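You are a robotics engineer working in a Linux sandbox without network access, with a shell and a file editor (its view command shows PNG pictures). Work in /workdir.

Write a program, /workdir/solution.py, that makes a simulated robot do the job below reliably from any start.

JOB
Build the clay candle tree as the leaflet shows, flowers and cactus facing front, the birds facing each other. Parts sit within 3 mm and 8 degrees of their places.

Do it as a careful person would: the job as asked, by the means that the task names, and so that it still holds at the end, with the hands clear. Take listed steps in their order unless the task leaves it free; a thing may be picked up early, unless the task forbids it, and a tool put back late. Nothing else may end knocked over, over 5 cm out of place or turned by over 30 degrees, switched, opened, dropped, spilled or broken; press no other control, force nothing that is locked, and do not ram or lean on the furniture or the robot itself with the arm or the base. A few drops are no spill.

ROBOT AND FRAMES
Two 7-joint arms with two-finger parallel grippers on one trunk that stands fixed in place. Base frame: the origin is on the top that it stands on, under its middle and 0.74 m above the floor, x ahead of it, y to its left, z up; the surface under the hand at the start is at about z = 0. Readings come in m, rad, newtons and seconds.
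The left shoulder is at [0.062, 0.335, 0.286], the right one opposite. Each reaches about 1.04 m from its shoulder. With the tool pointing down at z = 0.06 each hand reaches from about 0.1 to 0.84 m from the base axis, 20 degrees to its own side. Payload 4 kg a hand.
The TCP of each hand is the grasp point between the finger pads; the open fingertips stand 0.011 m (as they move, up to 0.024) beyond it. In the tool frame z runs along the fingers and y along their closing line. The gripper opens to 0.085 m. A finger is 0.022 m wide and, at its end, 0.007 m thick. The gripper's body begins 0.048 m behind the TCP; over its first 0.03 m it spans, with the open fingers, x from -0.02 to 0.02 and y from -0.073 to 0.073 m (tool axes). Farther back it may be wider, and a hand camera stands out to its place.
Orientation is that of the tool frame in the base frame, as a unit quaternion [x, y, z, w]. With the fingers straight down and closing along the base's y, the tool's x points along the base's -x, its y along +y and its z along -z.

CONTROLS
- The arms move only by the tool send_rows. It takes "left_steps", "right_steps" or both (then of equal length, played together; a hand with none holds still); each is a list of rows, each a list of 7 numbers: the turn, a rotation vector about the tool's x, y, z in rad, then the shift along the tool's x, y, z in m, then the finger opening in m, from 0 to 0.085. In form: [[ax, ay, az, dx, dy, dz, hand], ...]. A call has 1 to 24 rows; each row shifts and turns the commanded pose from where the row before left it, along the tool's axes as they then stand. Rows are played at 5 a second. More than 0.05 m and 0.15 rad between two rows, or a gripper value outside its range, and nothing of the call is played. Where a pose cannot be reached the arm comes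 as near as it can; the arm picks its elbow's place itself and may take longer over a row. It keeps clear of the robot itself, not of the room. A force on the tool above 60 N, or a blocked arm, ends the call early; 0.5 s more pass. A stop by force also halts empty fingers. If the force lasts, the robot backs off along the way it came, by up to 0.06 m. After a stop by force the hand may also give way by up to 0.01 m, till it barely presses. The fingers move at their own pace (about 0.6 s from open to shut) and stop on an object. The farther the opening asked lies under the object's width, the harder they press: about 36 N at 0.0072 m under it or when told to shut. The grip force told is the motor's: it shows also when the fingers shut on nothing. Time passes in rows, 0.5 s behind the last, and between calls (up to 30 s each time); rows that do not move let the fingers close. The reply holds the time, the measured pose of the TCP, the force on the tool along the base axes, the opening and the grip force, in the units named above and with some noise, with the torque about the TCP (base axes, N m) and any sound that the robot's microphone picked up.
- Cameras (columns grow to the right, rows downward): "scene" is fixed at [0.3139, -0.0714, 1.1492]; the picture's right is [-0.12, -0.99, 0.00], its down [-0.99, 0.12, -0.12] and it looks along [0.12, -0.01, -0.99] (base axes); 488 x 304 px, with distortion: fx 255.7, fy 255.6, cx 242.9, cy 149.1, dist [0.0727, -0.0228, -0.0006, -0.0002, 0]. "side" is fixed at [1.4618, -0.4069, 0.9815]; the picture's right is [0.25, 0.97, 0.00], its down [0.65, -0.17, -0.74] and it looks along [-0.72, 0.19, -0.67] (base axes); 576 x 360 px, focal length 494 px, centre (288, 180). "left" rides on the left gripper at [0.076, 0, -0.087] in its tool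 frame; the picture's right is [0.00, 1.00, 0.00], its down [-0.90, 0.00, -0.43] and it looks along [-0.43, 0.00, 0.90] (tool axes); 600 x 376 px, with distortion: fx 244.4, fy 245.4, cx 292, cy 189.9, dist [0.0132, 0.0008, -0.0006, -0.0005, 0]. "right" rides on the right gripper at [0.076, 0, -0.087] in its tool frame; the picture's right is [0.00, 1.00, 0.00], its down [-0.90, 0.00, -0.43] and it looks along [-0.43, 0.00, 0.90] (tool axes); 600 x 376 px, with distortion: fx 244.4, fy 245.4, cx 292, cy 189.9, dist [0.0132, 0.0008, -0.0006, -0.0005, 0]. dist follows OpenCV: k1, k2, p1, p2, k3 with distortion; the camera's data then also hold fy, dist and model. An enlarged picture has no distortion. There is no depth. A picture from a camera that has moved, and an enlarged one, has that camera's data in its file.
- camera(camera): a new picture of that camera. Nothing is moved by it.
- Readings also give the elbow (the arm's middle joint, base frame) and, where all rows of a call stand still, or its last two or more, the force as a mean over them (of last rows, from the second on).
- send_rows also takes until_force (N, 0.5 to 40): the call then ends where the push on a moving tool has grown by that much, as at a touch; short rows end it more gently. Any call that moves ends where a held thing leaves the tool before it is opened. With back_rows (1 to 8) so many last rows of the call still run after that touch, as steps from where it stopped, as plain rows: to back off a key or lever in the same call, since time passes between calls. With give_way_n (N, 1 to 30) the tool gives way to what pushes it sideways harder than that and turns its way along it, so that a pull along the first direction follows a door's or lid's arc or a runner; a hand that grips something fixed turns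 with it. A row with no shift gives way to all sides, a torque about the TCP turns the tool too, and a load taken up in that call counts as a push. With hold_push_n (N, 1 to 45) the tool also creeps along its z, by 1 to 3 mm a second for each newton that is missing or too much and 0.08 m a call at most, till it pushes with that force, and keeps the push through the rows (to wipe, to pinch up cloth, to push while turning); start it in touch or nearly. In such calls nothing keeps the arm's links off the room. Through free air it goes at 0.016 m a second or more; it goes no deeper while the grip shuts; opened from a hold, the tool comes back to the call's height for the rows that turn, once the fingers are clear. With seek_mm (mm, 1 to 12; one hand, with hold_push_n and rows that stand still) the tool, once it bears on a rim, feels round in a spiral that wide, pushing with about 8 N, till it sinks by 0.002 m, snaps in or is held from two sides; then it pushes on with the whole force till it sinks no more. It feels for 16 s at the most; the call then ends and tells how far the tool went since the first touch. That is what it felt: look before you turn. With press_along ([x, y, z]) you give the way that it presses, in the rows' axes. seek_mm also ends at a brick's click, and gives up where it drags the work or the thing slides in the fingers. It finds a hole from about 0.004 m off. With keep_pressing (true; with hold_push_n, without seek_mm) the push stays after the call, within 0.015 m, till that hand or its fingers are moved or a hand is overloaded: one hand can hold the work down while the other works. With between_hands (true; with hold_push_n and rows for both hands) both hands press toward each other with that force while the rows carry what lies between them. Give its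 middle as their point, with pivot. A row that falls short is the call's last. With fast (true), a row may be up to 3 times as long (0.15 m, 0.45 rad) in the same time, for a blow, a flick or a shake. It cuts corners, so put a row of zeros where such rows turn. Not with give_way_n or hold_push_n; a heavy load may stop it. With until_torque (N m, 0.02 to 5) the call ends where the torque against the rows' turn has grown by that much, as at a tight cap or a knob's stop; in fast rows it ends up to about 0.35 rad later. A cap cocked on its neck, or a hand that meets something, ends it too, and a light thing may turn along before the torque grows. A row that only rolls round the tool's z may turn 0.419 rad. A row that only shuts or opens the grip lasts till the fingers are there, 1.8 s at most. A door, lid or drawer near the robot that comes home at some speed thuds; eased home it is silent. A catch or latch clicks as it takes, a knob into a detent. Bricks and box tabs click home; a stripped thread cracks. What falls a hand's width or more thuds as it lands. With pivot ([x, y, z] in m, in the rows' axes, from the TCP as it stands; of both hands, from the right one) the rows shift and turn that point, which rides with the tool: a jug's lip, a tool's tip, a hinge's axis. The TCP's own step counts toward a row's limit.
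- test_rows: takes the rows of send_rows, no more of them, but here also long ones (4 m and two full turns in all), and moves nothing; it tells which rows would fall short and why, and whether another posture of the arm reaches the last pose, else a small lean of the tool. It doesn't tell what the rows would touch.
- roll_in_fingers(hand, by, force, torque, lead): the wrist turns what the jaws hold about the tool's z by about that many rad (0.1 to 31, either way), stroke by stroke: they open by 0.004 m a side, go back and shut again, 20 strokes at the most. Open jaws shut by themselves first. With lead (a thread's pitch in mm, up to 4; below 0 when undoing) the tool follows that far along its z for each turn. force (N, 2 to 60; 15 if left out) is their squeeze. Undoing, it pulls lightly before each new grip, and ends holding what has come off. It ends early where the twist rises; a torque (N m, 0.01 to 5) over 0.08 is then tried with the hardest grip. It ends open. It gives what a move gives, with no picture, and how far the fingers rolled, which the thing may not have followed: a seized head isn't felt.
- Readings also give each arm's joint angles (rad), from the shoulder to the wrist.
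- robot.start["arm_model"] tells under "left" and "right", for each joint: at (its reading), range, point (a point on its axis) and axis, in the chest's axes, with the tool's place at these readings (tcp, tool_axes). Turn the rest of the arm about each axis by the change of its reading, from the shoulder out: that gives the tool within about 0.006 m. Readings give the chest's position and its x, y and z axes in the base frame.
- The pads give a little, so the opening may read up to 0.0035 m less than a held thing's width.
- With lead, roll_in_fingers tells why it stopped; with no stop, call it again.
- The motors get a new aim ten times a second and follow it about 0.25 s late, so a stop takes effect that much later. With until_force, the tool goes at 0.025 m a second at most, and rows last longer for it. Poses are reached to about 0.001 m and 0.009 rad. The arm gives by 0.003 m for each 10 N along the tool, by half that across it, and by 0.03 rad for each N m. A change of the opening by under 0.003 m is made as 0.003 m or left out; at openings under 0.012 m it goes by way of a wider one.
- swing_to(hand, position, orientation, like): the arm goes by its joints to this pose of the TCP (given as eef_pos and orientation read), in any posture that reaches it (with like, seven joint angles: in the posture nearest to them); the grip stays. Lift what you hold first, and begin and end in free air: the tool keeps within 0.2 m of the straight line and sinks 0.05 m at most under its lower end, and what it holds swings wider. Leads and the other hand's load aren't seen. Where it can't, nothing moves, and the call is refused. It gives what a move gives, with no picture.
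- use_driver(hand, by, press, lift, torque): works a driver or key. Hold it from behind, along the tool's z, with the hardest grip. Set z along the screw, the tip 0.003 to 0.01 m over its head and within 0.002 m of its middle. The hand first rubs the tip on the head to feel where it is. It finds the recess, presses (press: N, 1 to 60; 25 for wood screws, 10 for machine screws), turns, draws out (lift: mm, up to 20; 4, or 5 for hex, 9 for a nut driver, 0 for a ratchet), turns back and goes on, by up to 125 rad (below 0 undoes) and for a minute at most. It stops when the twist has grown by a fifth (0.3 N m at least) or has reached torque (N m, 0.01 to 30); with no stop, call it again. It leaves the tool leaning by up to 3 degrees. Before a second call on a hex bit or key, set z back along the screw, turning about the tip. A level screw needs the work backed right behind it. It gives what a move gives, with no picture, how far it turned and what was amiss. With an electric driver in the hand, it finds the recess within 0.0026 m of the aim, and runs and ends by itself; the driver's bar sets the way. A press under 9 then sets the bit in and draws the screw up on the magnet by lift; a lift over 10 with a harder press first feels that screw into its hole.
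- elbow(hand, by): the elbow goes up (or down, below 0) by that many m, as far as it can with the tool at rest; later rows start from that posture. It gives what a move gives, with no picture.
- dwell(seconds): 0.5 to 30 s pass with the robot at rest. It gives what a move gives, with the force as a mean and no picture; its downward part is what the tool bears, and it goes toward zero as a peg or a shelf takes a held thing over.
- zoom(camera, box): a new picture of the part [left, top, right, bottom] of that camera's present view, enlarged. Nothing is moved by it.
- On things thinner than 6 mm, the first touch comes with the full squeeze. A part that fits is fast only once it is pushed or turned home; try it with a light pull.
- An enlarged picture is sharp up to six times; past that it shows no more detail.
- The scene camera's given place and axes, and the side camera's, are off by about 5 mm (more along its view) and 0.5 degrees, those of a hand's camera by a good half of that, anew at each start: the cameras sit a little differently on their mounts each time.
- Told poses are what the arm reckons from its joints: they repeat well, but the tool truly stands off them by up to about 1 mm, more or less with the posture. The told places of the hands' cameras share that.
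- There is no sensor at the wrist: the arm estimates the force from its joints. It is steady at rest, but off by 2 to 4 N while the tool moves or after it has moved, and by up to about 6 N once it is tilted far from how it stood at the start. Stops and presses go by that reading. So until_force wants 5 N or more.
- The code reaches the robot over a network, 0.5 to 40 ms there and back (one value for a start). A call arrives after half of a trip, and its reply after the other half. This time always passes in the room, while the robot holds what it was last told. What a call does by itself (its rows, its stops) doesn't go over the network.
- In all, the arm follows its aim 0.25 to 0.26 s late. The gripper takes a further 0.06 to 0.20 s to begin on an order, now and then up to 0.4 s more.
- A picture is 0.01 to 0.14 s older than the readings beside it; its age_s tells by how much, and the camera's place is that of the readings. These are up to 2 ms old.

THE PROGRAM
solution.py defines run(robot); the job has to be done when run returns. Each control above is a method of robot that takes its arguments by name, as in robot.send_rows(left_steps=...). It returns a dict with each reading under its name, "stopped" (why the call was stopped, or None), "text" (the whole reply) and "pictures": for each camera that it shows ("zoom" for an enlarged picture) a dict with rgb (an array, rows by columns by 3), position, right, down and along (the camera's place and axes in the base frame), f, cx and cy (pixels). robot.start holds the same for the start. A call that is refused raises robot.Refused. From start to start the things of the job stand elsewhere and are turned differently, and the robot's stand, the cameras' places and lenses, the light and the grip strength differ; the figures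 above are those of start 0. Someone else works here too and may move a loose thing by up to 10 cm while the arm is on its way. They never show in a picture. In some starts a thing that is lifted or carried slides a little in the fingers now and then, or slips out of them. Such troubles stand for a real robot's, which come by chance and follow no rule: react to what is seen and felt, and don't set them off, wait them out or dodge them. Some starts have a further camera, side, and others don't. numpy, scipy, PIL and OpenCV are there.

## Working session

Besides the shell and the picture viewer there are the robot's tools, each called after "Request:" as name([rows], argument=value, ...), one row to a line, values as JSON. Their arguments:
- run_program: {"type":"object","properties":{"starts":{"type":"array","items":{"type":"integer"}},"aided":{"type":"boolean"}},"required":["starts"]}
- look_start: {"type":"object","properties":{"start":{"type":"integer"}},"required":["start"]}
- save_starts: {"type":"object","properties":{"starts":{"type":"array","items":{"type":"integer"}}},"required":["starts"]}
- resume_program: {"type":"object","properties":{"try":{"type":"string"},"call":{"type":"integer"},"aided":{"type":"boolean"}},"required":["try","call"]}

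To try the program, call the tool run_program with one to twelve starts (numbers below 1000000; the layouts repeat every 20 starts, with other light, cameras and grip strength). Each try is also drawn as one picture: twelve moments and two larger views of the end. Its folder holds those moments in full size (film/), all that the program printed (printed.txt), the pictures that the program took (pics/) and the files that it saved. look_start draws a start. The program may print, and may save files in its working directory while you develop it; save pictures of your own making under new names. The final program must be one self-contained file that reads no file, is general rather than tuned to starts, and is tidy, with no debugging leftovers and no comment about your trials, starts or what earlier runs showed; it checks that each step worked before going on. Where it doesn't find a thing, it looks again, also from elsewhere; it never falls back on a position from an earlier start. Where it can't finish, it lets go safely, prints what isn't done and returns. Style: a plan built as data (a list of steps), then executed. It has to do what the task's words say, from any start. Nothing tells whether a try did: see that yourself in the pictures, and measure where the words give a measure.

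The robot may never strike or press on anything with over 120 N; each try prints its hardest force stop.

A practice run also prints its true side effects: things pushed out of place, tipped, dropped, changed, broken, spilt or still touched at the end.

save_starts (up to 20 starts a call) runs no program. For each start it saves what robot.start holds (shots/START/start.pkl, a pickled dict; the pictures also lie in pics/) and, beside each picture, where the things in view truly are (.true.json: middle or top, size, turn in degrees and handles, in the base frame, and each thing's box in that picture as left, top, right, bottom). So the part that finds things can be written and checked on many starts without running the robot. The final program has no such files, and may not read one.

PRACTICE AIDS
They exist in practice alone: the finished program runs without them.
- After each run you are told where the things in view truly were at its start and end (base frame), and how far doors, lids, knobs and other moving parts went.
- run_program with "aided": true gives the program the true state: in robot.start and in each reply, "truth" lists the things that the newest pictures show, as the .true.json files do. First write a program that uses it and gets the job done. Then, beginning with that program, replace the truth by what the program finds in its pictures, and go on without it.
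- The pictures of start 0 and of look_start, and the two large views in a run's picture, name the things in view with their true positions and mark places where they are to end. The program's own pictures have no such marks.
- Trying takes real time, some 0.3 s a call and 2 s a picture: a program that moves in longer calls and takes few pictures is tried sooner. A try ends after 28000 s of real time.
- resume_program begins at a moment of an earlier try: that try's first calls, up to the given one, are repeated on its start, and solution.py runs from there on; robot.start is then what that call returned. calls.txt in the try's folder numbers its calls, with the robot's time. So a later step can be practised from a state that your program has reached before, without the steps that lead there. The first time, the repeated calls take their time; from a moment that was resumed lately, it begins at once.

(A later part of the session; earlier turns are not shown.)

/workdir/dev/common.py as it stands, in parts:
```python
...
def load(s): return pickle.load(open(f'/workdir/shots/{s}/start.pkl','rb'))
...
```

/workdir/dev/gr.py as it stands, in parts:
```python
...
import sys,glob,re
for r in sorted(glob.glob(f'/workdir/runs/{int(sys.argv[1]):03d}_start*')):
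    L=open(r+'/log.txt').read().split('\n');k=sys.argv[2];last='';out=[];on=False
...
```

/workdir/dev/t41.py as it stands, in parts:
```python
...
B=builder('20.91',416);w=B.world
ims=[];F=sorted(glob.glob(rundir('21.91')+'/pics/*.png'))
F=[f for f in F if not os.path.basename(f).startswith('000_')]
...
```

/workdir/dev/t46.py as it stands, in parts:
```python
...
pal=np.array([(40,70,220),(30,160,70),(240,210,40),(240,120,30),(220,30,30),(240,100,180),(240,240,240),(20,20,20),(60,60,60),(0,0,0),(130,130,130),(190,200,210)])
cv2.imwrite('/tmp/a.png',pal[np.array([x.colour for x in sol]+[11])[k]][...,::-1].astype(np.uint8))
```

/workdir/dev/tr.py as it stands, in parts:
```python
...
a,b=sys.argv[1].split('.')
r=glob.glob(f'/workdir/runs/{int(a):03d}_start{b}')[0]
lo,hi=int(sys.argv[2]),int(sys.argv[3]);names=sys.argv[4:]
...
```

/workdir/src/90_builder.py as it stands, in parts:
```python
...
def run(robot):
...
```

Request:
run_program(starts=[100,101,102,103,104,105,106,107,108,109,110,111], aided=false)

```text
start 100: the program ran to its end; ended at 783 s after 519 calls; force stops 0; side effects: none; picture: runs/023_start100/film.png
truly, at the start (base frame, m): clay tree foot middle [0.457, -0.233, 0.103], turned -11.0 degrees; long bough middle [0.514, -0.045, 0.028], turned 138.0 degrees; tall bead middle [0.282, -0.127, 0.021], turned -33.0 degrees; short bough middle [0.725, -0.265, 0.025], turned -6.0 degrees; short bead middle [0.201, 0.195, 0.011], turned 56.0 degrees; clay cactus middle [0.273, 0.12, 0.029], turned -148.0 degrees; clay pineapple middle [0.337, 0.039, 0.027], turned 133.0 degrees; clay pineapple middle [0.164, 0.296, 0.027], turned 115.0 degrees; yellow clay flower middle [0.637, -0.336, 0.025], turned 141.0 degrees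; yellow clay flower middle [0.245, -0.061, 0.025], turned -73.0 degrees; pink clay flower middle [0.553, -0.349, 0.025], turned 130.0 degrees; pink clay flower middle [0.385, -0.019, 0.025], turned 121.0 degrees; clay bird middle [0.688, -0.373, 0.023], turned 147.0 degrees; clay bird middle [0.181, 0.049, 0.023], turned 90.0 degrees; candle cup middle [0.596, -0.436, 0.018], turned -108.0 degrees; candle cup middle [0.336, -0.068, 0.018], turned 116.0 degrees
truly, at the end (base frame, m): clay tree foot middle [0.457, -0.232, 0.103], turned -10.0 degrees; long bough middle [0.456, -0.232, 0.104], turned 170.0 degrees; tall bead middle [0.457, -0.232, 0.123], turned -99.0 degrees; short bough middle [0.457, -0.232, 0.169], turned -10.0 degrees; short bead middle [0.457, -0.232, 0.181], turned -10.0 degrees; clay cactus middle [0.446, -0.292, 0.052], turned 171.0 degrees; clay pineapple middle [0.407, -0.267, 0.05], turned 89.0 degrees; clay pineapple middle [0.491, -0.282, 0.05], turned 118.0 degrees; yellow clay flower middle [0.511, -0.243, 0.122], turned 169.0 degrees; yellow clay flower middle [0.401, -0.222, 0.122], turned -11.0 degrees; pink clay flower middle [0.556, -0.251, 0.128], turned 168.0 degrees; pink clay flower middle [0.356, -0.214, 0.128], turned 170.0 degrees; clay bird middle [0.53, -0.245, 0.203], turned 170.0 degrees; clay bird middle [0.383, -0.218, 0.203], turned -10.0 degrees; candle cup middle [0.307, -0.205, 0.138], turned -88.0 degrees; candle cup middle [0.457, -0.232, 0.21], turned 107.0 degrees
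the candle tree is built

start 101: the program ran to its end; ended at 729 s after 495 calls; force stops 0; side effects: none; picture: runs/023_start101/film.png
truly, at the start (base frame, m): clay tree foot middle [0.355, -0.216, 0.103], turned 118.0 degrees; long bough middle [0.476, -0.009, 0.028], turned 139.0 degrees; tall bead middle [0.468, -0.426, 0.021], turned 76.0 degrees; short bough middle [0.662, -0.224, 0.025], turned 126.0 degrees; short bead middle [0.146, -0.166, 0.011], turned 161.0 degrees; clay cactus middle [0.314, 0.124, 0.029], turned 81.0 degrees; clay pineapple middle [0.292, 0.028, 0.027], turned -127.0 degrees; clay pineapple middle [0.212, 0.229, 0.027], turned 153.0 degrees; yellow clay flower middle [0.578, -0.295, 0.025], turned 141.0 degrees; yellow clay flower middle [0.16, -0.008, 0.025], turned -73.0 degrees; pink clay flower middle [0.508, -0.301, 0.025], turned 165.0 degrees; pink clay flower middle [0.24, -0.058, 0.025], turned 163.0 degrees; clay bird middle [0.631, -0.334, 0.023], turned 142.0 degrees; clay bird middle [0.135, 0.061, 0.023], turned 107.0 degrees; candle cup middle [0.43, -0.077, 0.018], turned 42.0 degrees; candle cup middle [0.311, -0.029, 0.018], turned 54.0 degrees
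truly, at the end (base frame, m): clay tree foot middle [0.355, -0.216, 0.103], turned 118.0 degrees; long bough middle [0.356, -0.216, 0.104], turned 118.0 degrees; tall bead middle [0.355, -0.216, 0.123], turned 115.0 degrees; short bough middle [0.355, -0.216, 0.169], turned 118.0 degrees; short bead middle [0.355, -0.216, 0.181], turned -153.0 degrees; clay cactus middle [0.409, -0.187, 0.052], turned 119.0 degrees; clay pineapple middle [0.414, -0.234, 0.05], turned 128.0 degrees; clay pineapple middle [0.373, -0.158, 0.05], turned 152.0 degrees; yellow clay flower middle [0.382, -0.265, 0.122], turned 119.0 degrees; yellow clay flower middle [0.33, -0.166, 0.122], turned -62.0 degrees; pink clay flower middle [0.403, -0.306, 0.128], turned 118.0 degrees; pink clay flower middle [0.308, -0.126, 0.128], turned 117.0 degrees; clay bird middle [0.39, -0.282, 0.203], turned 118.0 degrees; clay bird middle [0.321, -0.149, 0.203], turned -62.0 degrees; candle cup middle [0.355, -0.216, 0.21], turned 25.0 degrees; candle cup middle [0.285, -0.081, 0.138], turned 37.0 degrees
the candle tree is built

start 102: the program ran to its end; ended at 990 s after 671 calls; force stops 0; side effects: none; picture: runs/023_start102/film.png
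truly, at the start (base frame, m): clay tree foot middle [0.299, -0.157, 0.103], turned -83.0 degrees; long bough middle [0.459, -0.088, 0.028], turned 138.0 degrees; tall bead middle [0.498, -0.242, 0.021], turned -145.0 degrees; short bough middle [0.749, -0.297, 0.025], turned 177.0 degrees; short bead middle [0.151, 0.277, 0.011], turned -14.0 degrees; clay cactus middle [0.328, 0.07, 0.029], turned 107.0 degrees; clay pineapple middle [0.115, 0.046, 0.027], turned -18.0 degrees; clay pineapple middle [0.023, 0.1, 0.027], turned -146.0 degrees; yellow clay flower middle [0.587, -0.238, 0.025], turned 135.0 degrees; yellow clay flower middle [0.08, -0.035, 0.025], turned 166.0 degrees; pink clay flower middle [0.416, -0.268, 0.025], turned 166.0 degrees; pink clay flower middle [0.287, 0.045, 0.025], turned 142.0 degrees; clay bird middle [0.591, -0.324, 0.023], turned 118.0 degrees; clay bird middle [0.196, 0.142, 0.023], turned 129.0 degrees; candle cup middle [0.386, -0.356, 0.018], turned -63.0 degrees; candle cup middle [0.113, -0.235, 0.018], turned -180.0 degrees
truly, at the end (base frame, m): clay tree foot middle [0.299, -0.157, 0.103], turned -83.0 degrees; long bough middle [0.299, -0.157, 0.104], turned 97.0 degrees; tall bead middle [0.299, -0.157, 0.123], turned -173.0 degrees; short bough middle [0.299, -0.157, 0.169], turned -83.0 degrees; short bead middle [0.299, -0.157, 0.181], turned -83.0 degrees; clay cactus middle [0.239, -0.165, 0.052], turned 97.0 degrees; clay pineapple middle [0.251, -0.119, 0.05], turned 18.0 degrees; clay pineapple middle [0.262, -0.205, 0.05], turned 158.0 degrees; yellow clay flower middle [0.292, -0.101, 0.122], turned -84.0 degrees; yellow clay flower middle [0.306, -0.212, 0.122], turned -80.0 degrees; pink clay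 flower middle [0.312, -0.258, 0.128], turned 97.0 degrees; pink clay flower middle [0.287, -0.056, 0.128], turned 97.0 degrees; clay bird middle [0.309, -0.231, 0.203], turned 97.0 degrees; clay bird middle [0.29, -0.082, 0.203], turned -83.0 degrees; candle cup middle [0.281, -0.006, 0.138], turned 60.0 degrees; candle cup middle [0.299, -0.157, 0.21], turned -157.0 degrees
setback: the tall bead does not go on
setback: the tall bead does not go on
setback: the part slipped out
setback: the candle is not where it was
the candle tree is built

start 103: the program ran to its end; ended at 778 s after 489 calls; force stops 0; side effects: none; picture: runs/023_start103/film.png
truly, at the start (base frame, m): clay tree foot middle [0.299, -0.182, 0.103], turned 133.0 degrees; long bough middle [0.46, -0.034, 0.028], turned 143.0 degrees; tall bead middle [0.425, -0.249, 0.021], turned -118.0 degrees; short bough middle [0.691, -0.216, 0.025], turned 146.0 degrees; short bead middle [0.225, 0.241, 0.011], turned 114.0 degrees; clay cactus middle [0.226, 0.156, 0.029], turned 121.0 degrees; clay pineapple middle [0.164, 0.215, 0.027], turned -162.0 degrees; clay pineapple middle [0.407, -0.114, 0.027], turned -56.0 degrees; yellow clay flower middle [0.627, -0.256, 0.025], turned -110.0 degrees; yellow clay flower middle [0.093, -0.026, 0.025], turned 138.0 degrees; pink clay flower middle [0.432, -0.383, 0.025], turned 164.0 degrees; pink clay flower middle [0.13, 0.028, 0.025], turned 135.0 degrees; clay bird middle [0.651, -0.349, 0.023], turned 143.0 degrees; clay bird middle [0.159, 0.092, 0.023], turned 136.0 degrees; candle cup middle [0.723, -0.438, 0.018], turned -25.0 degrees; candle cup middle [0.163, -0.056, 0.018], turned 50.0 degrees
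truly, at the end (base frame, m): clay tree foot middle [0.299, -0.182, 0.103], turned 133.0 degrees; long bough middle [0.298, -0.182, 0.104], turned 132.0 degrees; tall bead middle [0.299, -0.182, 0.123], turned -142.0 degrees; short bough middle [0.298, -0.182, 0.169], turned 133.0 degrees; short bead middle [0.298, -0.182, 0.181], turned 43.0 degrees; clay cactus middle [0.343, -0.14, 0.052], turned 132.0 degrees; clay pineapple middle [0.301, -0.121, 0.05], turned -136.0 degrees; clay pineapple middle [0.36, -0.184, 0.05], turned -72.0 degrees; yellow clay flower middle [0.336, -0.223, 0.122], turned -48.0 degrees; yellow clay flower middle [0.261, -0.141, 0.122], turned -48.0 degrees; pink clay flower middle [0.367, -0.257, 0.128], turned 133.0 degrees; pink clay flower middle [0.23, -0.107, 0.128], turned 133.0 degrees; clay bird middle [0.349, -0.237, 0.203], turned 133.0 degrees; clay bird middle [0.248, -0.127, 0.203], turned -48.0 degrees; candle cup middle [0.4, -0.294, 0.138], turned -14.0 degrees; candle cup middle [0.299, -0.182, 0.21], turned 34.0 degrees
the candle tree is built

start 104: the program ran to its end; ended at 811 s after 540 calls; force stops 0; side effects: none; picture: runs/023_start104/film.png
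truly, at the start (base frame, m): clay tree foot middle [0.336, -0.274, 0.103], turned 137.0 degrees; long bough middle [0.48, -0.108, 0.028], turned 131.0 degrees; tall bead middle [0.442, -0.197, 0.021], turned 163.0 degrees; short bough middle [0.694, -0.326, 0.025], turned 110.0 degrees; short bead middle [0.211, 0.116, 0.011], turned 112.0 degrees; clay cactus middle [0.287, 0.079, 0.029], turned -101.0 degrees; clay pineapple middle [0.347, 0.096, 0.027], turned -108.0 degrees; clay pineapple middle [0.014, 0.17, 0.027], turned -79.0 degrees; yellow clay flower middle [0.518, -0.299, 0.025], turned 143.0 degrees; yellow clay flower middle [0.152, -0.198, 0.025], turned 137.0 degrees; pink clay flower middle [0.521, -0.387, 0.025], turned 79.0 degrees; pink clay flower middle [0.181, -0.081, 0.025], turned 141.0 degrees; clay bird middle [0.649, -0.424, 0.023], turned 115.0 degrees; clay bird middle [0.172, 0.034, 0.023], turned 120.0 degrees; candle cup middle [0.619, -0.672, 0.018], turned -70.0 degrees; candle cup middle [0.317, -0.09, 0.018], turned 142.0 degrees
truly, at the end (base frame, m): clay tree foot middle [0.336, -0.274, 0.103], turned 137.0 degrees; long bough middle [0.335, -0.274, 0.104], turned 137.0 degrees; tall bead middle [0.335, -0.274, 0.123], turned 137.0 degrees; short bough middle [0.336, -0.274, 0.169], turned 138.0 degrees; short bead middle [0.335, -0.274, 0.181], turned 48.0 degrees; clay cactus middle [0.377, -0.23, 0.052], turned 137.0 degrees; clay pineapple middle [0.397, -0.271, 0.05], turned -152.0 degrees; clay pineapple middle [0.333, -0.213, 0.05], turned -51.0 degrees; yellow clay flower middle [0.376, -0.312, 0.122], turned 137.0 degrees; yellow clay flower middle [0.294, -0.237, 0.122], turned 135.0 degrees; pink clay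 flower middle [0.41, -0.343, 0.128], turned 137.0 degrees; pink clay flower middle [0.261, -0.205, 0.128], turned 137.0 degrees; clay bird middle [0.391, -0.324, 0.203], turned 138.0 degrees; clay bird middle [0.28, -0.223, 0.203], turned -42.0 degrees; candle cup middle [0.447, -0.378, 0.138], turned -24.0 degrees; candle cup middle [0.336, -0.274, 0.21], turned 120.0 degrees
setback: the part slipped out
the candle tree is built

start 105: the program ran to its end; ended at 862 s after 531 calls; force stops 0; side effects: none; picture: runs/023_start105/film.png
truly, at the start (base frame, m): clay tree foot middle [0.185, -0.13, 0.103], turned 173.0 degrees; long bough middle [0.407, 0.073, 0.028], turned -31.0 degrees; tall bead middle [0.409, -0.279, 0.021], turned -69.0 degrees; short bough middle [0.674, -0.231, 0.025], turned -44.0 degrees; short bead middle [0.097, -0.002, 0.011], turned 125.0 degrees; clay cactus middle [0.226, 0.212, 0.029], turned 135.0 degrees; clay pineapple middle [-0.016, 0.25, 0.027], turned 113.0 degrees; clay pineapple middle [0.223, 0.301, 0.027], turned -110.0 degrees; yellow clay flower middle [0.499, -0.187, 0.025], turned 135.0 degrees; yellow clay flower middle [0.11, 0.088, 0.025], turned 135.0 degrees; pink clay flower middle [0.442, -0.244, 0.025], turned 135.0 degrees; pink clay flower middle [0.166, 0.145, 0.025], turned 135.0 degrees; clay bird middle [0.55, -0.26, 0.023], turned 1.0 degrees; clay bird middle [0.114, 0.197, 0.023], turned 135.0 degrees; candle cup middle [0.678, -0.347, 0.018], turned -80.0 degrees; candle cup middle [0.267, 0.253, 0.018], turned -94.0 degrees
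truly, at the end (base frame, m): clay tree foot middle [0.185, -0.13, 0.103], turned 173.0 degrees; long bough middle [0.185, -0.131, 0.104], turned -7.0 degrees; tall bead middle [0.186, -0.13, 0.123], turned -97.0 degrees; short bough middle [0.186, -0.131, 0.169], turned -7.0 degrees; short bead middle [0.185, -0.131, 0.181], turned 173.0 degrees; clay cactus middle [0.192, -0.07, 0.052], turned 171.0 degrees; clay pineapple middle [0.148, -0.082, 0.05], turned -29.0 degrees; clay pineapple middle [0.233, -0.093, 0.05], turned -102.0 degrees; yellow clay flower middle [0.13, -0.124, 0.122], turned 172.0 degrees; yellow clay flower middle [0.241, -0.138, 0.122], turned 169.0 degrees; pink clay flower middle [0.084, -0.118, 0.128], turned -7.0 degrees; pink clay flower middle [0.287, -0.143, 0.128], turned 173.0 degrees; clay bird middle [0.26, -0.14, 0.203], turned 173.0 degrees; clay bird middle [0.111, -0.121, 0.203], turned -8.0 degrees; candle cup middle [0.336, -0.149, 0.138], turned -42.0 degrees; candle cup middle [0.035, -0.112, 0.138], turned -57.0 degrees
the candle tree is built

start 106: the program ran to its end; ended at 796 s after 487 calls; force stops 0; side effects: none; picture: runs/023_start106/film.png
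truly, at the start (base frame, m): clay tree foot middle [0.3, -0.102, 0.103], turned 39.0 degrees; long bough middle [0.49, 0.018, 0.028], turned 131.0 degrees; tall bead middle [0.393, -0.267, 0.021], turned -64.0 degrees; short bough middle [0.727, -0.302, 0.025], turned 131.0 degrees; short bead middle [0.054, 0.216, 0.011], turned 179.0 degrees; clay cactus middle [0.131, 0.114, 0.029], turned 168.0 degrees; clay pineapple middle [0.222, 0.272, 0.027], turned 18.0 degrees; clay pineapple middle [0.121, 0.269, 0.027], turned 152.0 degrees; yellow clay flower middle [0.622, -0.24, 0.025], turned 139.0 degrees; yellow clay flower middle [0.095, -0.07, 0.025], turned 47.0 degrees; pink clay flower middle [0.583, -0.195, 0.025], turned 123.0 degrees; pink clay flower middle [0.19, -0.005, 0.025], turned 118.0 degrees; clay bird middle [0.551, -0.4, 0.023], turned 157.0 degrees; clay bird middle [0.088, 0.053, 0.023], turned 170.0 degrees; candle cup middle [0.457, -0.193, 0.018], turned -29.0 degrees; candle cup middle [0.236, 0.186, 0.018], turned 160.0 degrees
truly, at the end (base frame, m): clay tree foot middle [0.3, -0.102, 0.103], turned 39.0 degrees; long bough middle [0.3, -0.102, 0.104], turned 39.0 degrees; tall bead middle [0.3, -0.102, 0.123], turned -51.0 degrees; short bough middle [0.3, -0.102, 0.169], turned -140.0 degrees; short bead middle [0.3, -0.102, 0.181], turned 129.0 degrees; clay cactus middle [0.339, -0.15, 0.052], turned -138.0 degrees; clay pineapple middle [0.294, -0.162, 0.05], turned 10.0 degrees; clay pineapple middle [0.361, -0.108, 0.05], turned -138.0 degrees; yellow clay flower middle [0.344, -0.067, 0.122], turned -141.0 degrees; yellow clay flower middle [0.257, -0.138, 0.122], turned 37.0 degrees; pink clay flower middle [0.379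, -0.038, 0.128], turned -141.0 degrees; pink clay flower middle [0.222, -0.167, 0.128], turned 40.0 degrees; clay bird middle [0.243, -0.15, 0.203], turned 40.0 degrees; clay bird middle [0.358, -0.055, 0.203], turned -141.0 degrees; candle cup middle [0.3, -0.102, 0.21], turned -20.0 degrees; candle cup middle [0.183, -0.199, 0.138], turned -174.0 degrees
the candle tree is built

start 107: the program ran to its end; ended at 771 s after 492 calls; force stops 0; side effects: none; picture: runs/023_start107/film.png
truly, at the start (base frame, m): clay tree foot middle [0.343, -0.217, 0.103], turned -41.0 degrees; long bough middle [0.475, -0.062, 0.028], turned 143.0 degrees; tall bead middle [0.199, -0.129, 0.021], turned -144.0 degrees; short bough middle [0.664, -0.251, 0.025], turned 132.0 degrees; short bead middle [0.134, -0.029, 0.011], turned 50.0 degrees; clay cactus middle [0.26, 0.116, 0.029], turned 110.0 degrees; clay pineapple middle [0.057, 0.067, 0.027], turned 60.0 degrees; clay pineapple middle [0.311, 0.072, 0.027], turned 117.0 degrees; yellow clay flower middle [0.538, -0.229, 0.025], turned 160.0 degrees; yellow clay flower middle [0.215, 0.017, 0.025], turned 117.0 degrees; pink clay flower middle [0.555, -0.323, 0.025], turned 102.0 degrees; pink clay flower middle [0.203, -0.042, 0.025], turned 123.0 degrees; clay bird middle [0.545, -0.414, 0.023], turned 155.0 degrees; clay bird middle [0.18, 0.127, 0.023], turned 69.0 degrees; candle cup middle [0.455, -0.351, 0.018], turned -70.0 degrees; candle cup middle [0.275, -0.087, 0.018], turned 67.0 degrees
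truly, at the end (base frame, m): clay tree foot middle [0.343, -0.217, 0.103], turned -41.0 degrees; long bough middle [0.343, -0.217, 0.104], turned 139.0 degrees; tall bead middle [0.343, -0.217, 0.123], turned 140.0 degrees; short bough middle [0.343, -0.217, 0.169], turned 139.0 degrees; short bead middle [0.343, -0.217, 0.181], turned 139.0 degrees; clay cactus middle [0.303, -0.263, 0.052], turned -40.0 degrees; clay pineapple middle [0.348, -0.278, 0.05], turned 9.0 degrees; clay pineapple middle [0.282, -0.222, 0.05], turned 167.0 degrees; yellow clay flower middle [0.385, -0.253, 0.122], turned 140.0 degrees; yellow clay flower middle [0.301, -0.181, 0.122], turned 139.0 degrees; pink clay flower middle [0.42, -0.283, 0.128], turned 140.0 degrees; pink clay flower middle [0.265, -0.151, 0.128], turned 139.0 degrees; clay bird middle [0.4, -0.266, 0.203], turned 139.0 degrees; clay bird middle [0.286, -0.168, 0.203], turned -41.0 degrees; candle cup middle [0.458, -0.315, 0.138], turned -81.0 degrees; candle cup middle [0.343, -0.217, 0.21], turned 40.0 degrees
the candle tree is built

start 108: the program ran to its end; ended at 754 s after 492 calls; force stops 0; side effects: none; picture: runs/023_start108/film.png
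truly, at the start (base frame, m): clay tree foot middle [0.34, -0.11, 0.103], turned 52.0 degrees; long bough middle [0.529, -0.045, 0.028], turned 135.0 degrees; tall bead middle [0.561, -0.437, 0.021], turned -83.0 degrees; short bough middle [0.705, -0.246, 0.025], turned -27.0 degrees; short bead middle [0.192, -0.063, 0.011], turned -43.0 degrees; clay cactus middle [0.359, 0.109, 0.029], turned 136.0 degrees; clay pineapple middle [0.308, 0.141, 0.027], turned -164.0 degrees; clay pineapple middle [0.09, -0.035, 0.027], turned 36.0 degrees; yellow clay flower middle [0.559, -0.154, 0.025], turned 42.0 degrees; yellow clay flower middle [0.204, 0.03, 0.025], turned 169.0 degrees; pink clay flower middle [0.521, -0.219, 0.025], turned 138.0 degrees; pink clay flower middle [0.238, -0.029, 0.025], turned 160.0 degrees; clay bird middle [0.552, -0.293, 0.023], turned 143.0 degrees; clay bird middle [0.151, 0.084, 0.023], turned 140.0 degrees; candle cup middle [0.417, -0.278, 0.018], turned 98.0 degrees; candle cup middle [-0.042, 0.103, 0.018], turned 136.0 degrees
truly, at the end (base frame, m): clay tree foot middle [0.34, -0.11, 0.103], turned 52.0 degrees; long bough middle [0.339, -0.109, 0.104], turned 52.0 degrees; tall bead middle [0.339, -0.109, 0.123], turned -36.0 degrees; short bough middle [0.339, -0.11, 0.169], turned 52.0 degrees; short bead middle [0.34, -0.11, 0.181], turned -38.0 degrees; clay cactus middle [0.388, -0.147, 0.052], turned -128.0 degrees; clay pineapple middle [0.4, -0.101, 0.05], turned 159.0 degrees; clay pineapple middle [0.348, -0.17, 0.05], turned -61.0 degrees; yellow clay flower middle [0.305, -0.154, 0.122], turned 53.0 degrees; yellow clay flower middle [0.373, -0.065, 0.122], turned -128.0 degrees; pink clay flower middle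 [0.277, -0.191, 0.128], turned -127.0 degrees; pink clay flower middle [0.401, -0.029, 0.128], turned -127.0 degrees; clay bird middle [0.293, -0.169, 0.203], turned 52.0 degrees; clay bird middle [0.386, -0.051, 0.203], turned -128.0 degrees; candle cup middle [0.431, 0.011, 0.138], turned 90.0 degrees; candle cup middle [0.246, -0.23, 0.138], turned 83.0 degrees
the candle tree is built

start 109: the program ran to its end; ended at 802 s after 506 calls; force stops 0; side effects: none; picture: runs/023_start109/film.png
truly, at the start (base frame, m): clay tree foot middle [0.396, -0.221, 0.103], turned 51.0 degrees; long bough middle [0.455, -0.091, 0.028], turned 134.0 degrees; tall bead middle [0.312, -0.421, 0.021], turned -28.0 degrees; short bough middle [0.731, -0.4, 0.025], turned 137.0 degrees; short bead middle [0.546, -0.095, 0.011], turned -18.0 degrees; clay cactus middle [0.281, -0.054, 0.029], turned 14.0 degrees; clay pineapple middle [0.199, 0.147, 0.027], turned -5.0 degrees; clay pineapple middle [0.071, -0.111, 0.027], turned 135.0 degrees; yellow clay flower middle [0.53, -0.329, 0.025], turned -167.0 degrees; yellow clay flower middle [0.159, -0.109, 0.025], turned 130.0 degrees; pink clay flower middle [0.529, -0.42, 0.025], turned 149.0 degrees; pink clay flower middle [0.22, 0.013, 0.025], turned -176.0 degrees; clay bird middle [0.627, -0.408, 0.023], turned 161.0 degrees; clay bird middle [0.126, 0.018, 0.023], turned 120.0 degrees; candle cup middle [0.659, -0.259, 0.018], turned 177.0 degrees; candle cup middle [0.265, -0.158, 0.018], turned 22.0 degrees
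truly, at the end (base frame, m): clay tree foot middle [0.396, -0.221, 0.103], turned 51.0 degrees; long bough middle [0.396, -0.22, 0.104], turned 52.0 degrees; tall bead middle [0.396, -0.221, 0.123], turned 51.0 degrees; short bough middle [0.396, -0.221, 0.169], turned -129.0 degrees; short bead middle [0.396, -0.22, 0.181], turned -39.0 degrees; clay cactus middle [0.443, -0.259, 0.052], turned 52.0 degrees; clay pineapple middle [0.457, -0.215, 0.05], turned -56.0 degrees; clay pineapple middle [0.403, -0.281, 0.05], turned 73.0 degrees; yellow clay flower middle [0.43, -0.177, 0.122], turned -130.0 degrees; yellow clay flower middle [0.361, -0.264, 0.122], turned -130.0 degrees; pink clay flower middle [0.333, -0.301, 0.128], turned -129.0 degrees; pink clay flower middle [0.459, -0.14, 0.128], turned -128.0 degrees; clay bird middle [0.349, -0.279, 0.203], turned 51.0 degrees; clay bird middle [0.444, -0.163, 0.203], turned -129.0 degrees; candle cup middle [0.489, -0.101, 0.138], turned -159.0 degrees; candle cup middle [0.396, -0.221, 0.21], turned 59.0 degrees
setback: the cup is not where it was
the candle tree is built

start 110: the program ran to its end; ended at 716 s after 489 calls; force stops 0; side effects: none; picture: runs/023_start110/film.png
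truly, at the start (base frame, m): clay tree foot middle [0.342, 0.133, 0.103], turned 139.0 degrees; long bough middle [0.507, 0.026, 0.028], turned 41.0 degrees; tall bead middle [-0.01, -0.106, 0.021], turned -152.0 degrees; short bough middle [0.248, -0.213, 0.025], turned 28.0 degrees; short bead middle [0.238, 0.013, 0.011], turned 161.0 degrees; clay cactus middle [0.463, 0.197, 0.029], turned 51.0 degrees; clay pineapple middle [0.444, 0.282, 0.027], turned -49.0 degrees; clay pineapple middle [0.585, 0.563, 0.027], turned -135.0 degrees; yellow clay flower middle [0.312, -0.094, 0.025], turned 74.0 degrees; yellow clay flower middle [0.596, 0.295, 0.025], turned 137.0 degrees; pink clay flower middle [0.296, -0.032, 0.025], turned 60.0 degrees; pink clay flower middle [0.523, 0.183, 0.025], turned 62.0 degrees; clay bird middle [0.173, -0.154, 0.023], turned 65.0 degrees; clay bird middle [0.671, 0.252, 0.023], turned 70.0 degrees; candle cup middle [0.108, -0.24, 0.018], turned -131.0 degrees; candle cup middle [0.733, 0.326, 0.018], turned -5.0 degrees
truly, at the end (base frame, m): clay tree foot middle [0.342, 0.133, 0.103], turned 139.0 degrees; long bough middle [0.342, 0.133, 0.104], turned 139.0 degrees; tall bead middle [0.341, 0.133, 0.123], turned -131.0 degrees; short bough middle [0.342, 0.134, 0.169], turned -41.0 degrees; short bead middle [0.342, 0.134, 0.181], turned -131.0 degrees; clay cactus middle [0.381, 0.179, 0.052], turned -42.0 degrees; clay pineapple middle [0.403, 0.138, 0.05], turned -74.0 degrees; clay pineapple middle [0.338, 0.194, 0.05], turned 171.0 degrees; yellow clay flower middle [0.384, 0.097, 0.122], turned 139.0 degrees; yellow clay flower middle [0.299, 0.17, 0.122], turned 141.0 degrees; pink clay flower middle [0.265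, 0.2, 0.128], turned 139.0 degrees; pink clay flower middle [0.419, 0.067, 0.128], turned -41.0 degrees; clay bird middle [0.285, 0.183, 0.203], turned -41.0 degrees; clay bird middle [0.398, 0.084, 0.203], turned 139.0 degrees; candle cup middle [0.226, 0.232, 0.138], turned -141.0 degrees; candle cup middle [0.457, 0.035, 0.138], turned -45.0 degrees
the candle tree is built

start 111: the program ran to its end; ended at 765 s after 493 calls; force stops 0; side effects: none; picture: runs/023_start111/film.png
truly, at the start (base frame, m): clay tree foot middle [0.234, -0.147, 0.103], turned -180.0 degrees; long bough middle [0.416, -0.233, 0.028], turned 80.0 degrees; tall bead middle [0.22, -0.283, 0.021], turned 173.0 degrees; short bough middle [0.431, -0.512, 0.025], turned 93.0 degrees; short bead middle [0.06, -0.111, 0.011], turned -174.0 degrees; clay cactus middle [0.394, 0.001, 0.029], turned 109.0 degrees; clay pineapple middle [0.346, 0.216, 0.027], turned 62.0 degrees; clay pineapple middle [0.375, 0.268, 0.027], turned 120.0 degrees; yellow clay flower middle [0.329, -0.407, 0.025], turned 21.0 degrees; yellow clay flower middle [0.201, -0.025, 0.025], turned 142.0 degrees; pink clay flower middle [0.29, -0.513, 0.025], turned 99.0 degrees; pink clay flower middle [0.284, 0.021, 0.025], turned -14.0 degrees; clay bird middle [0.325, -0.592, 0.023], turned 82.0 degrees; clay bird middle [0.222, 0.041, 0.023], turned 96.0 degrees; candle cup middle [0.193, -0.414, 0.018], turned 162.0 degrees; candle cup middle [0.374, 0.067, 0.018], turned 29.0 degrees
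truly, at the end (base frame, m): clay tree foot middle [0.234, -0.147, 0.103], turned -180.0 degrees; long bough middle [0.233, -0.147, 0.104], turned -179.0 degrees; tall bead middle [0.234, -0.147, 0.123], turned 180.0 degrees; short bough middle [0.233, -0.147, 0.169], turned -179.0 degrees; short bead middle [0.234, -0.146, 0.181], turned -179.0 degrees; clay cactus middle [0.233, -0.086, 0.052], turned 179.0 degrees; clay pineapple middle [0.276, -0.103, 0.05], turned 49.0 degrees; clay pineapple middle [0.191, -0.104, 0.05], turned 123.0 degrees; yellow clay flower middle [0.178, -0.148, 0.122], turned 3.0 degrees; yellow clay flower middle [0.29, -0.146, 0.122], turned 2.0 degrees; pink clay flower middle [0.131, -0.149, 0.128], turned 180.0 degrees; pink clay flower middle [0.335, -0.146, 0.128], turned 1.0 degrees; clay bird middle [0.308, -0.146, 0.203], turned -179.0 degrees; clay bird middle [0.158, -0.148, 0.203], turned 1.0 degrees; candle cup middle [0.385, -0.145, 0.138], turned 103.0 degrees; candle cup middle [0.233, -0.147, 0.21], turned 28.0 degrees
the candle tree is built
```

```bash
cd /workdir; cp solution.py dev/final_v1.txt; cat > dev/ends.py <<'E'
"""ends.py run: the last whole-tree zoom of each try"""
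import sys,glob,os,json,cv2,numpy as np
ims=[]
for r in sorted(glob.glob(f'/workdir/runs/{int(sys.argv[1]):03d}_start*'),key=lambda r:int(r.split('start')[-1].split('_')[0])):
    fs=sorted(glob.glob(r+'/pics/*.png'),key=lambda f:int(os.path.basename(f).split('_')[0]))
    zs=[f for f in fs if 'zoom' in f]
    z=next((f for f in zs[::-1] if json.load(open(f[:-3]+'json')).get('f',0)<620),zs[-1])
    im=cv2.resize(cv2.imread(z),(480,300));cv2.putText(im,r.split('start')[-1],(5,22),0,.7,(0,0,255),2);ims.append(im)
while len(ims)%4: ims.append(ims[0]*0)
cv2.imwrite('/tmp/a.png',np.vstack([np.hstack(ims[i:i+4]) for i in range(0,len(ims),4)]))
E
./py dev/ends.py 23; cat runs/023_start100/pics/$(ls runs/023_start100/pics | grep json | tail -1) | head -c 600
```

```text
{"position": [0.2807, -0.1341, 0.3614], "right": [0.503, 0.8643, 0.0034], "down": [0.5519, -0.3242, 0.7683], "along": [0.6652, -0.3845, -0.6401], "f": 979.5, "cx": 164.8, "cy": 77.8, "age_s": 0.037}
```

View /tmp/a.png

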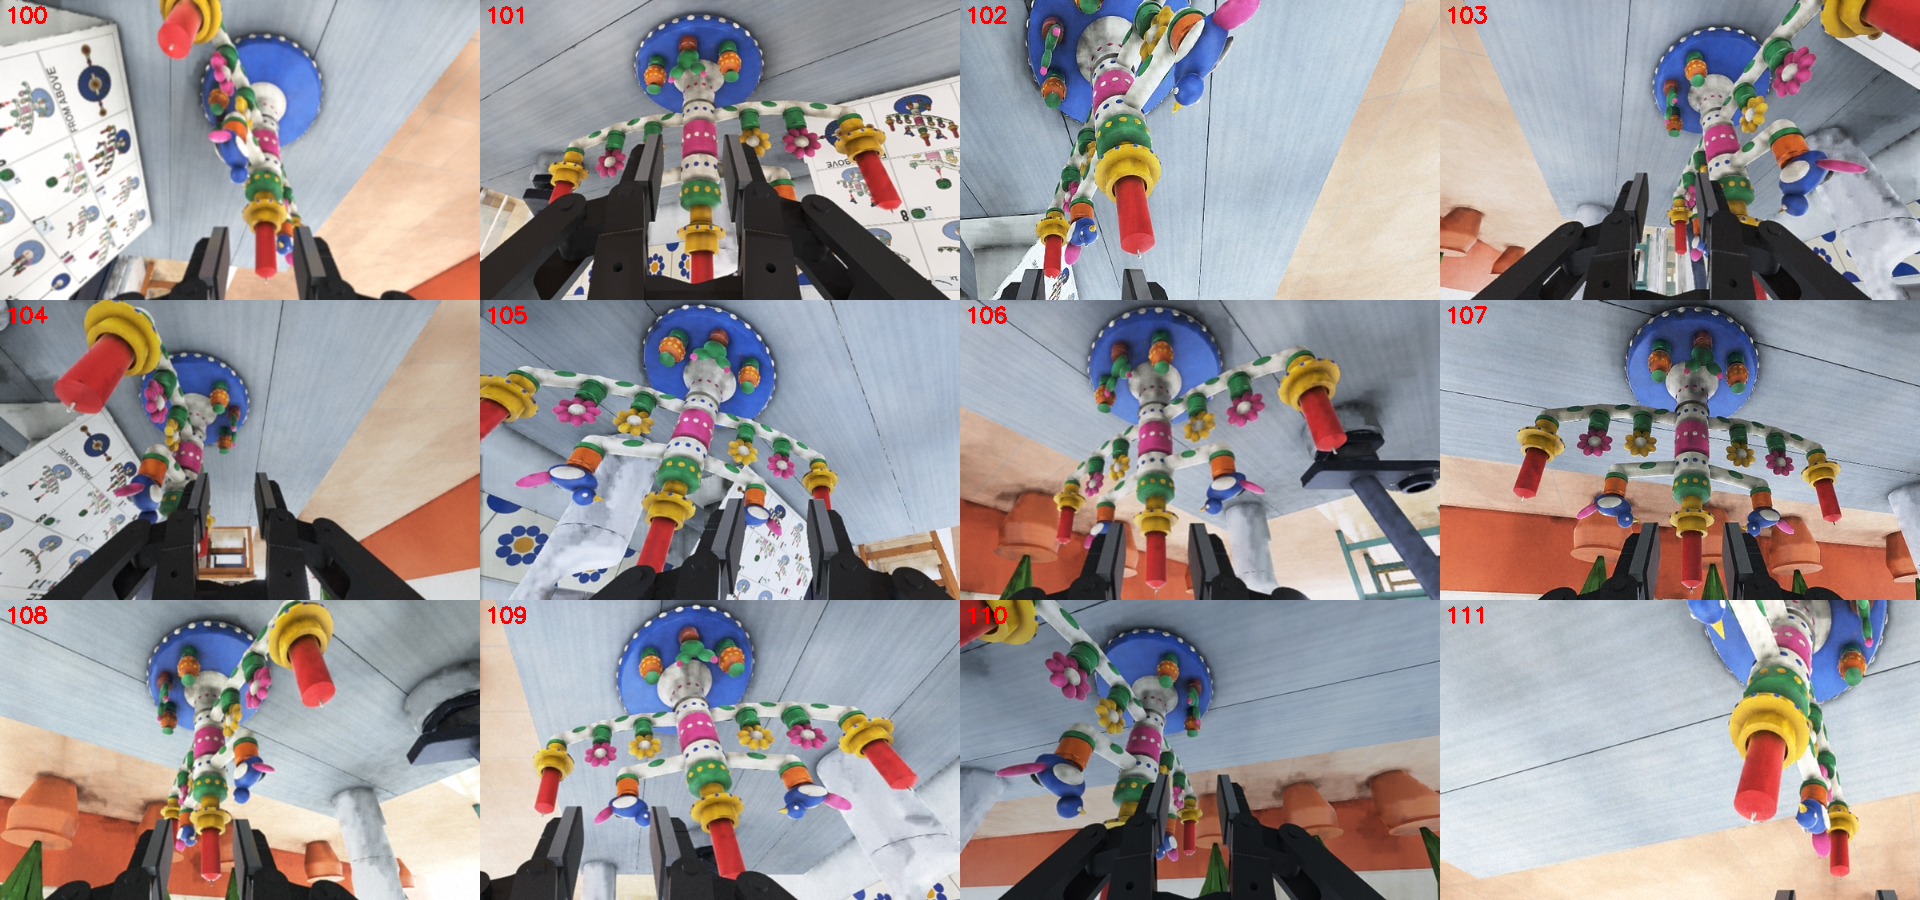

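```bash
cd /workdir; cat > dev/ends2.py <<'E'
"""ends2.py run: the tree in the last frame of each film"""
import sys,glob,os,cv2,numpy as np
ims=[]
for r in sorted(glob.glob(f'/workdir/runs/{int(sys.argv[1]):03d}_start*'),key=lambda r:int(r.split('start')[-1].split('_')[0])):
    im=cv2.imread(sorted(glob.glob(r+'/film/*.png'))[-1]);h,w=im.shape[:2]
    hsv=cv2.cvtColor(im,cv2.COLOR_BGR2HSV).astype(int)
    m=((hsv[...,1]>110)&(hsv[...,2]>70)&(((hsv[...,0]>55)&(hsv[...,0]<85))|((hsv[...,0]>150)&(hsv[...,0]<172)))).astype(np.float32)
    y,x=np.unravel_index(cv2.GaussianBlur(m,(0,0),w/25).argmax(),m.shape);s=w//8
    x=np.clip(x,s,w-s);y=np.clip(y,s*2//3,h-s*2//3)
    c=cv2.resize(im[y-s*2//3:y+s*2//3,x-s:x+s],(420,280),interpolation=cv2.INTER_CUBIC);cv2.putText(c,r.split('start')[-1],(5,22),0,.7,(0,0,255),2);ims.append(c)
while len(ims)%4: ims.append(ims[0]*0)
cv2.imwrite('/tmp/a.png',np.vstack([np.hstack(ims[i:i+4]) for i in range(0,len(ims),4)]));print(h,w)
E
./py dev/ends2.py 23; awk '{printf "%s:%s ", $1, substr($4,1,2)} NR%1==0{}' runs/023_start102/calls.txt | cut -c1300-3000; sed -n '270,274p' runs/023_start102/calls.txt
```

```text
400 640
202:se 203:se 204:zo 205:se 206:sw 207:zo 208:zo 209:se 210:zo 211:zo 212:se 213:se 214:zo 215:se 216:se 217:se 218:zo 219:sw 220:sw 221:sw 222:ca 223:zo 224:se 225:se 226:se 227:zo 228:se 229:sw 230:sw 231:sw 232:zo 233:zo 234:se 235:zo 236:zo 237:se 238:se 239:zo 240:se 241:se 242:zo 243:sw 244:sw 245:se 246:ca 247:zo 248:se 249:se 250:se 251:zo 252:se 253:sw 254:sw 255:zo 256:zo 257:se 258:zo 259:zo 260:se 261:se 262:se 263:se 264:se 265:se 266:zo 267:zo 268:se 269:se 270:se 271:se 272:se 273:zo 274:zo 275:se 276:se 277:se 278:se 279:se 280:se 281:zo 282:zo 283:se 284:se 285:se 286:se 287:se 288:zo 289:zo 290:se 291:se 292:se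 293:se 294:sw 295:sw 296:zo 297:ca 298:se 299:se 300:se 301:se 302:ca 303:zo 304:sw 305:ca 306:zo 307:se 308:se 309:se 310:zo 311:se 312:sw 313:sw 314:zo 315:zo 316:se 317:se 318:zo 319:zo 320:se 321:se 322:se 323:se 324:se 325:zo 326:zo 327:se 328:se 329:se 330:se 331:se 332:se 333:zo 334:zo 335:se 336:se 337:se 338:se 339:se 340:se 341:zo 342:zo 343:se 344:se 345:se 346:se 347:se 348:zo 349:zo 350:se 351:se 352:se 353:se 354:se 355:sw 356:sw 357:zo 358:ca 359:se 360:se 361:se 362:se 363:ca 364:zo 365:sw 366:ca 367:zo 368:se 369:se 370:se 371:zo 372:se 373:sw 374:sw 375:zo 376:sw 377:zo 378:zo 379:se 380:zo 381:zo 382:se 383:se 384:se 385:zo 386:se 387:se 388:zo 389:sw 390:sw 391:ca 392:zo 393:sw 394:sw 395:ca 396:zo 397:se 398:se 399:se 400:zo 401:se 402:sw 403:zo 404:zo 405:se 406:zo 407:zo 408:se 409:se 410:se 411:zo 412:se 413:se 414:zo 415:sw 416:sw 417:sw 418:ca 419:zo 420:se 421:se 422:se 423:zo 424:se 425:sw 426:zo 427:zo 428:se 429:zo 430:zo 431:se 432:se 433:se 434:zo 435:se 436:se 437:zo 438:se 439:sw 440:sw 441:ca 442:zo 443:se 444:se 
270 435.0 s send_rows
271 435.8 s send_rows
272 436.5 s send_rows
273 436.5 s zoom
274 437.0 s zoom
```

View /tmp/a.png

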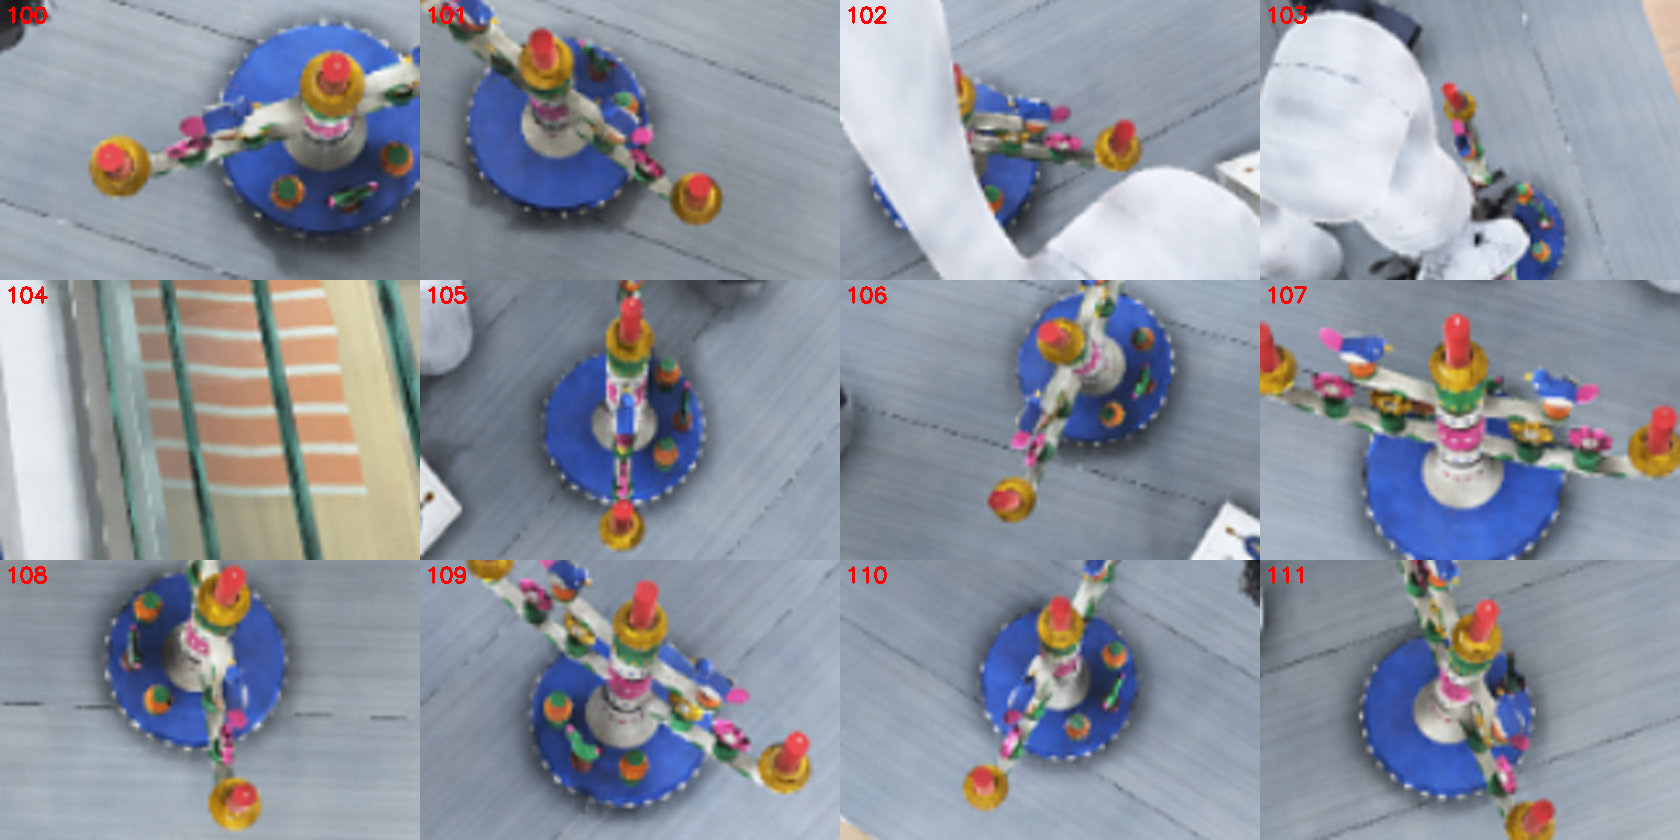

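```bash
cd /workdir; cat > dev/pics.py <<'E'
"""pics.py run.start columns n n n: montage of pictures by call number"""
import sys,glob,os,cv2,numpy as np
a,b=sys.argv[1].split('.');r=glob.glob(f'/workdir/runs/{int(a):03d}_start{b}')[0];cols=int(sys.argv[2]);ims=[]
calls=[int(l.split()[0]) for l in open(r+'/calls.txt') if l.split()[-1] in('camera','zoom')]
fs=[f for f in sorted(glob.glob(r+'/pics/*.png'),key=lambda f:int(os.path.basename(f).split('_')[0])) if not os.path.basename(f).startswith('000_')]
F=dict(zip(calls,fs));W=min(1800//cols,600)
for n in sys.argv[3:]:
    im=cv2.resize(cv2.imread(F[int(n)]),(W,W*376//600));cv2.putText(im,n,(5,22),0,.7,(0,0,255),2);ims.append(im)
while len(ims)%cols: ims.append(ims[0]*0)
cv2.imwrite('/tmp/a.png',np.vstack([np.hstack(ims[i:i+cols]) for i in range(0,len(ims),cols)]));print(len(calls),len(fs))
E
./py dev/pics.py 23.102 4 247 251 259 288 306 310 319 349 367 371 381 388
```

```text
277 277
```

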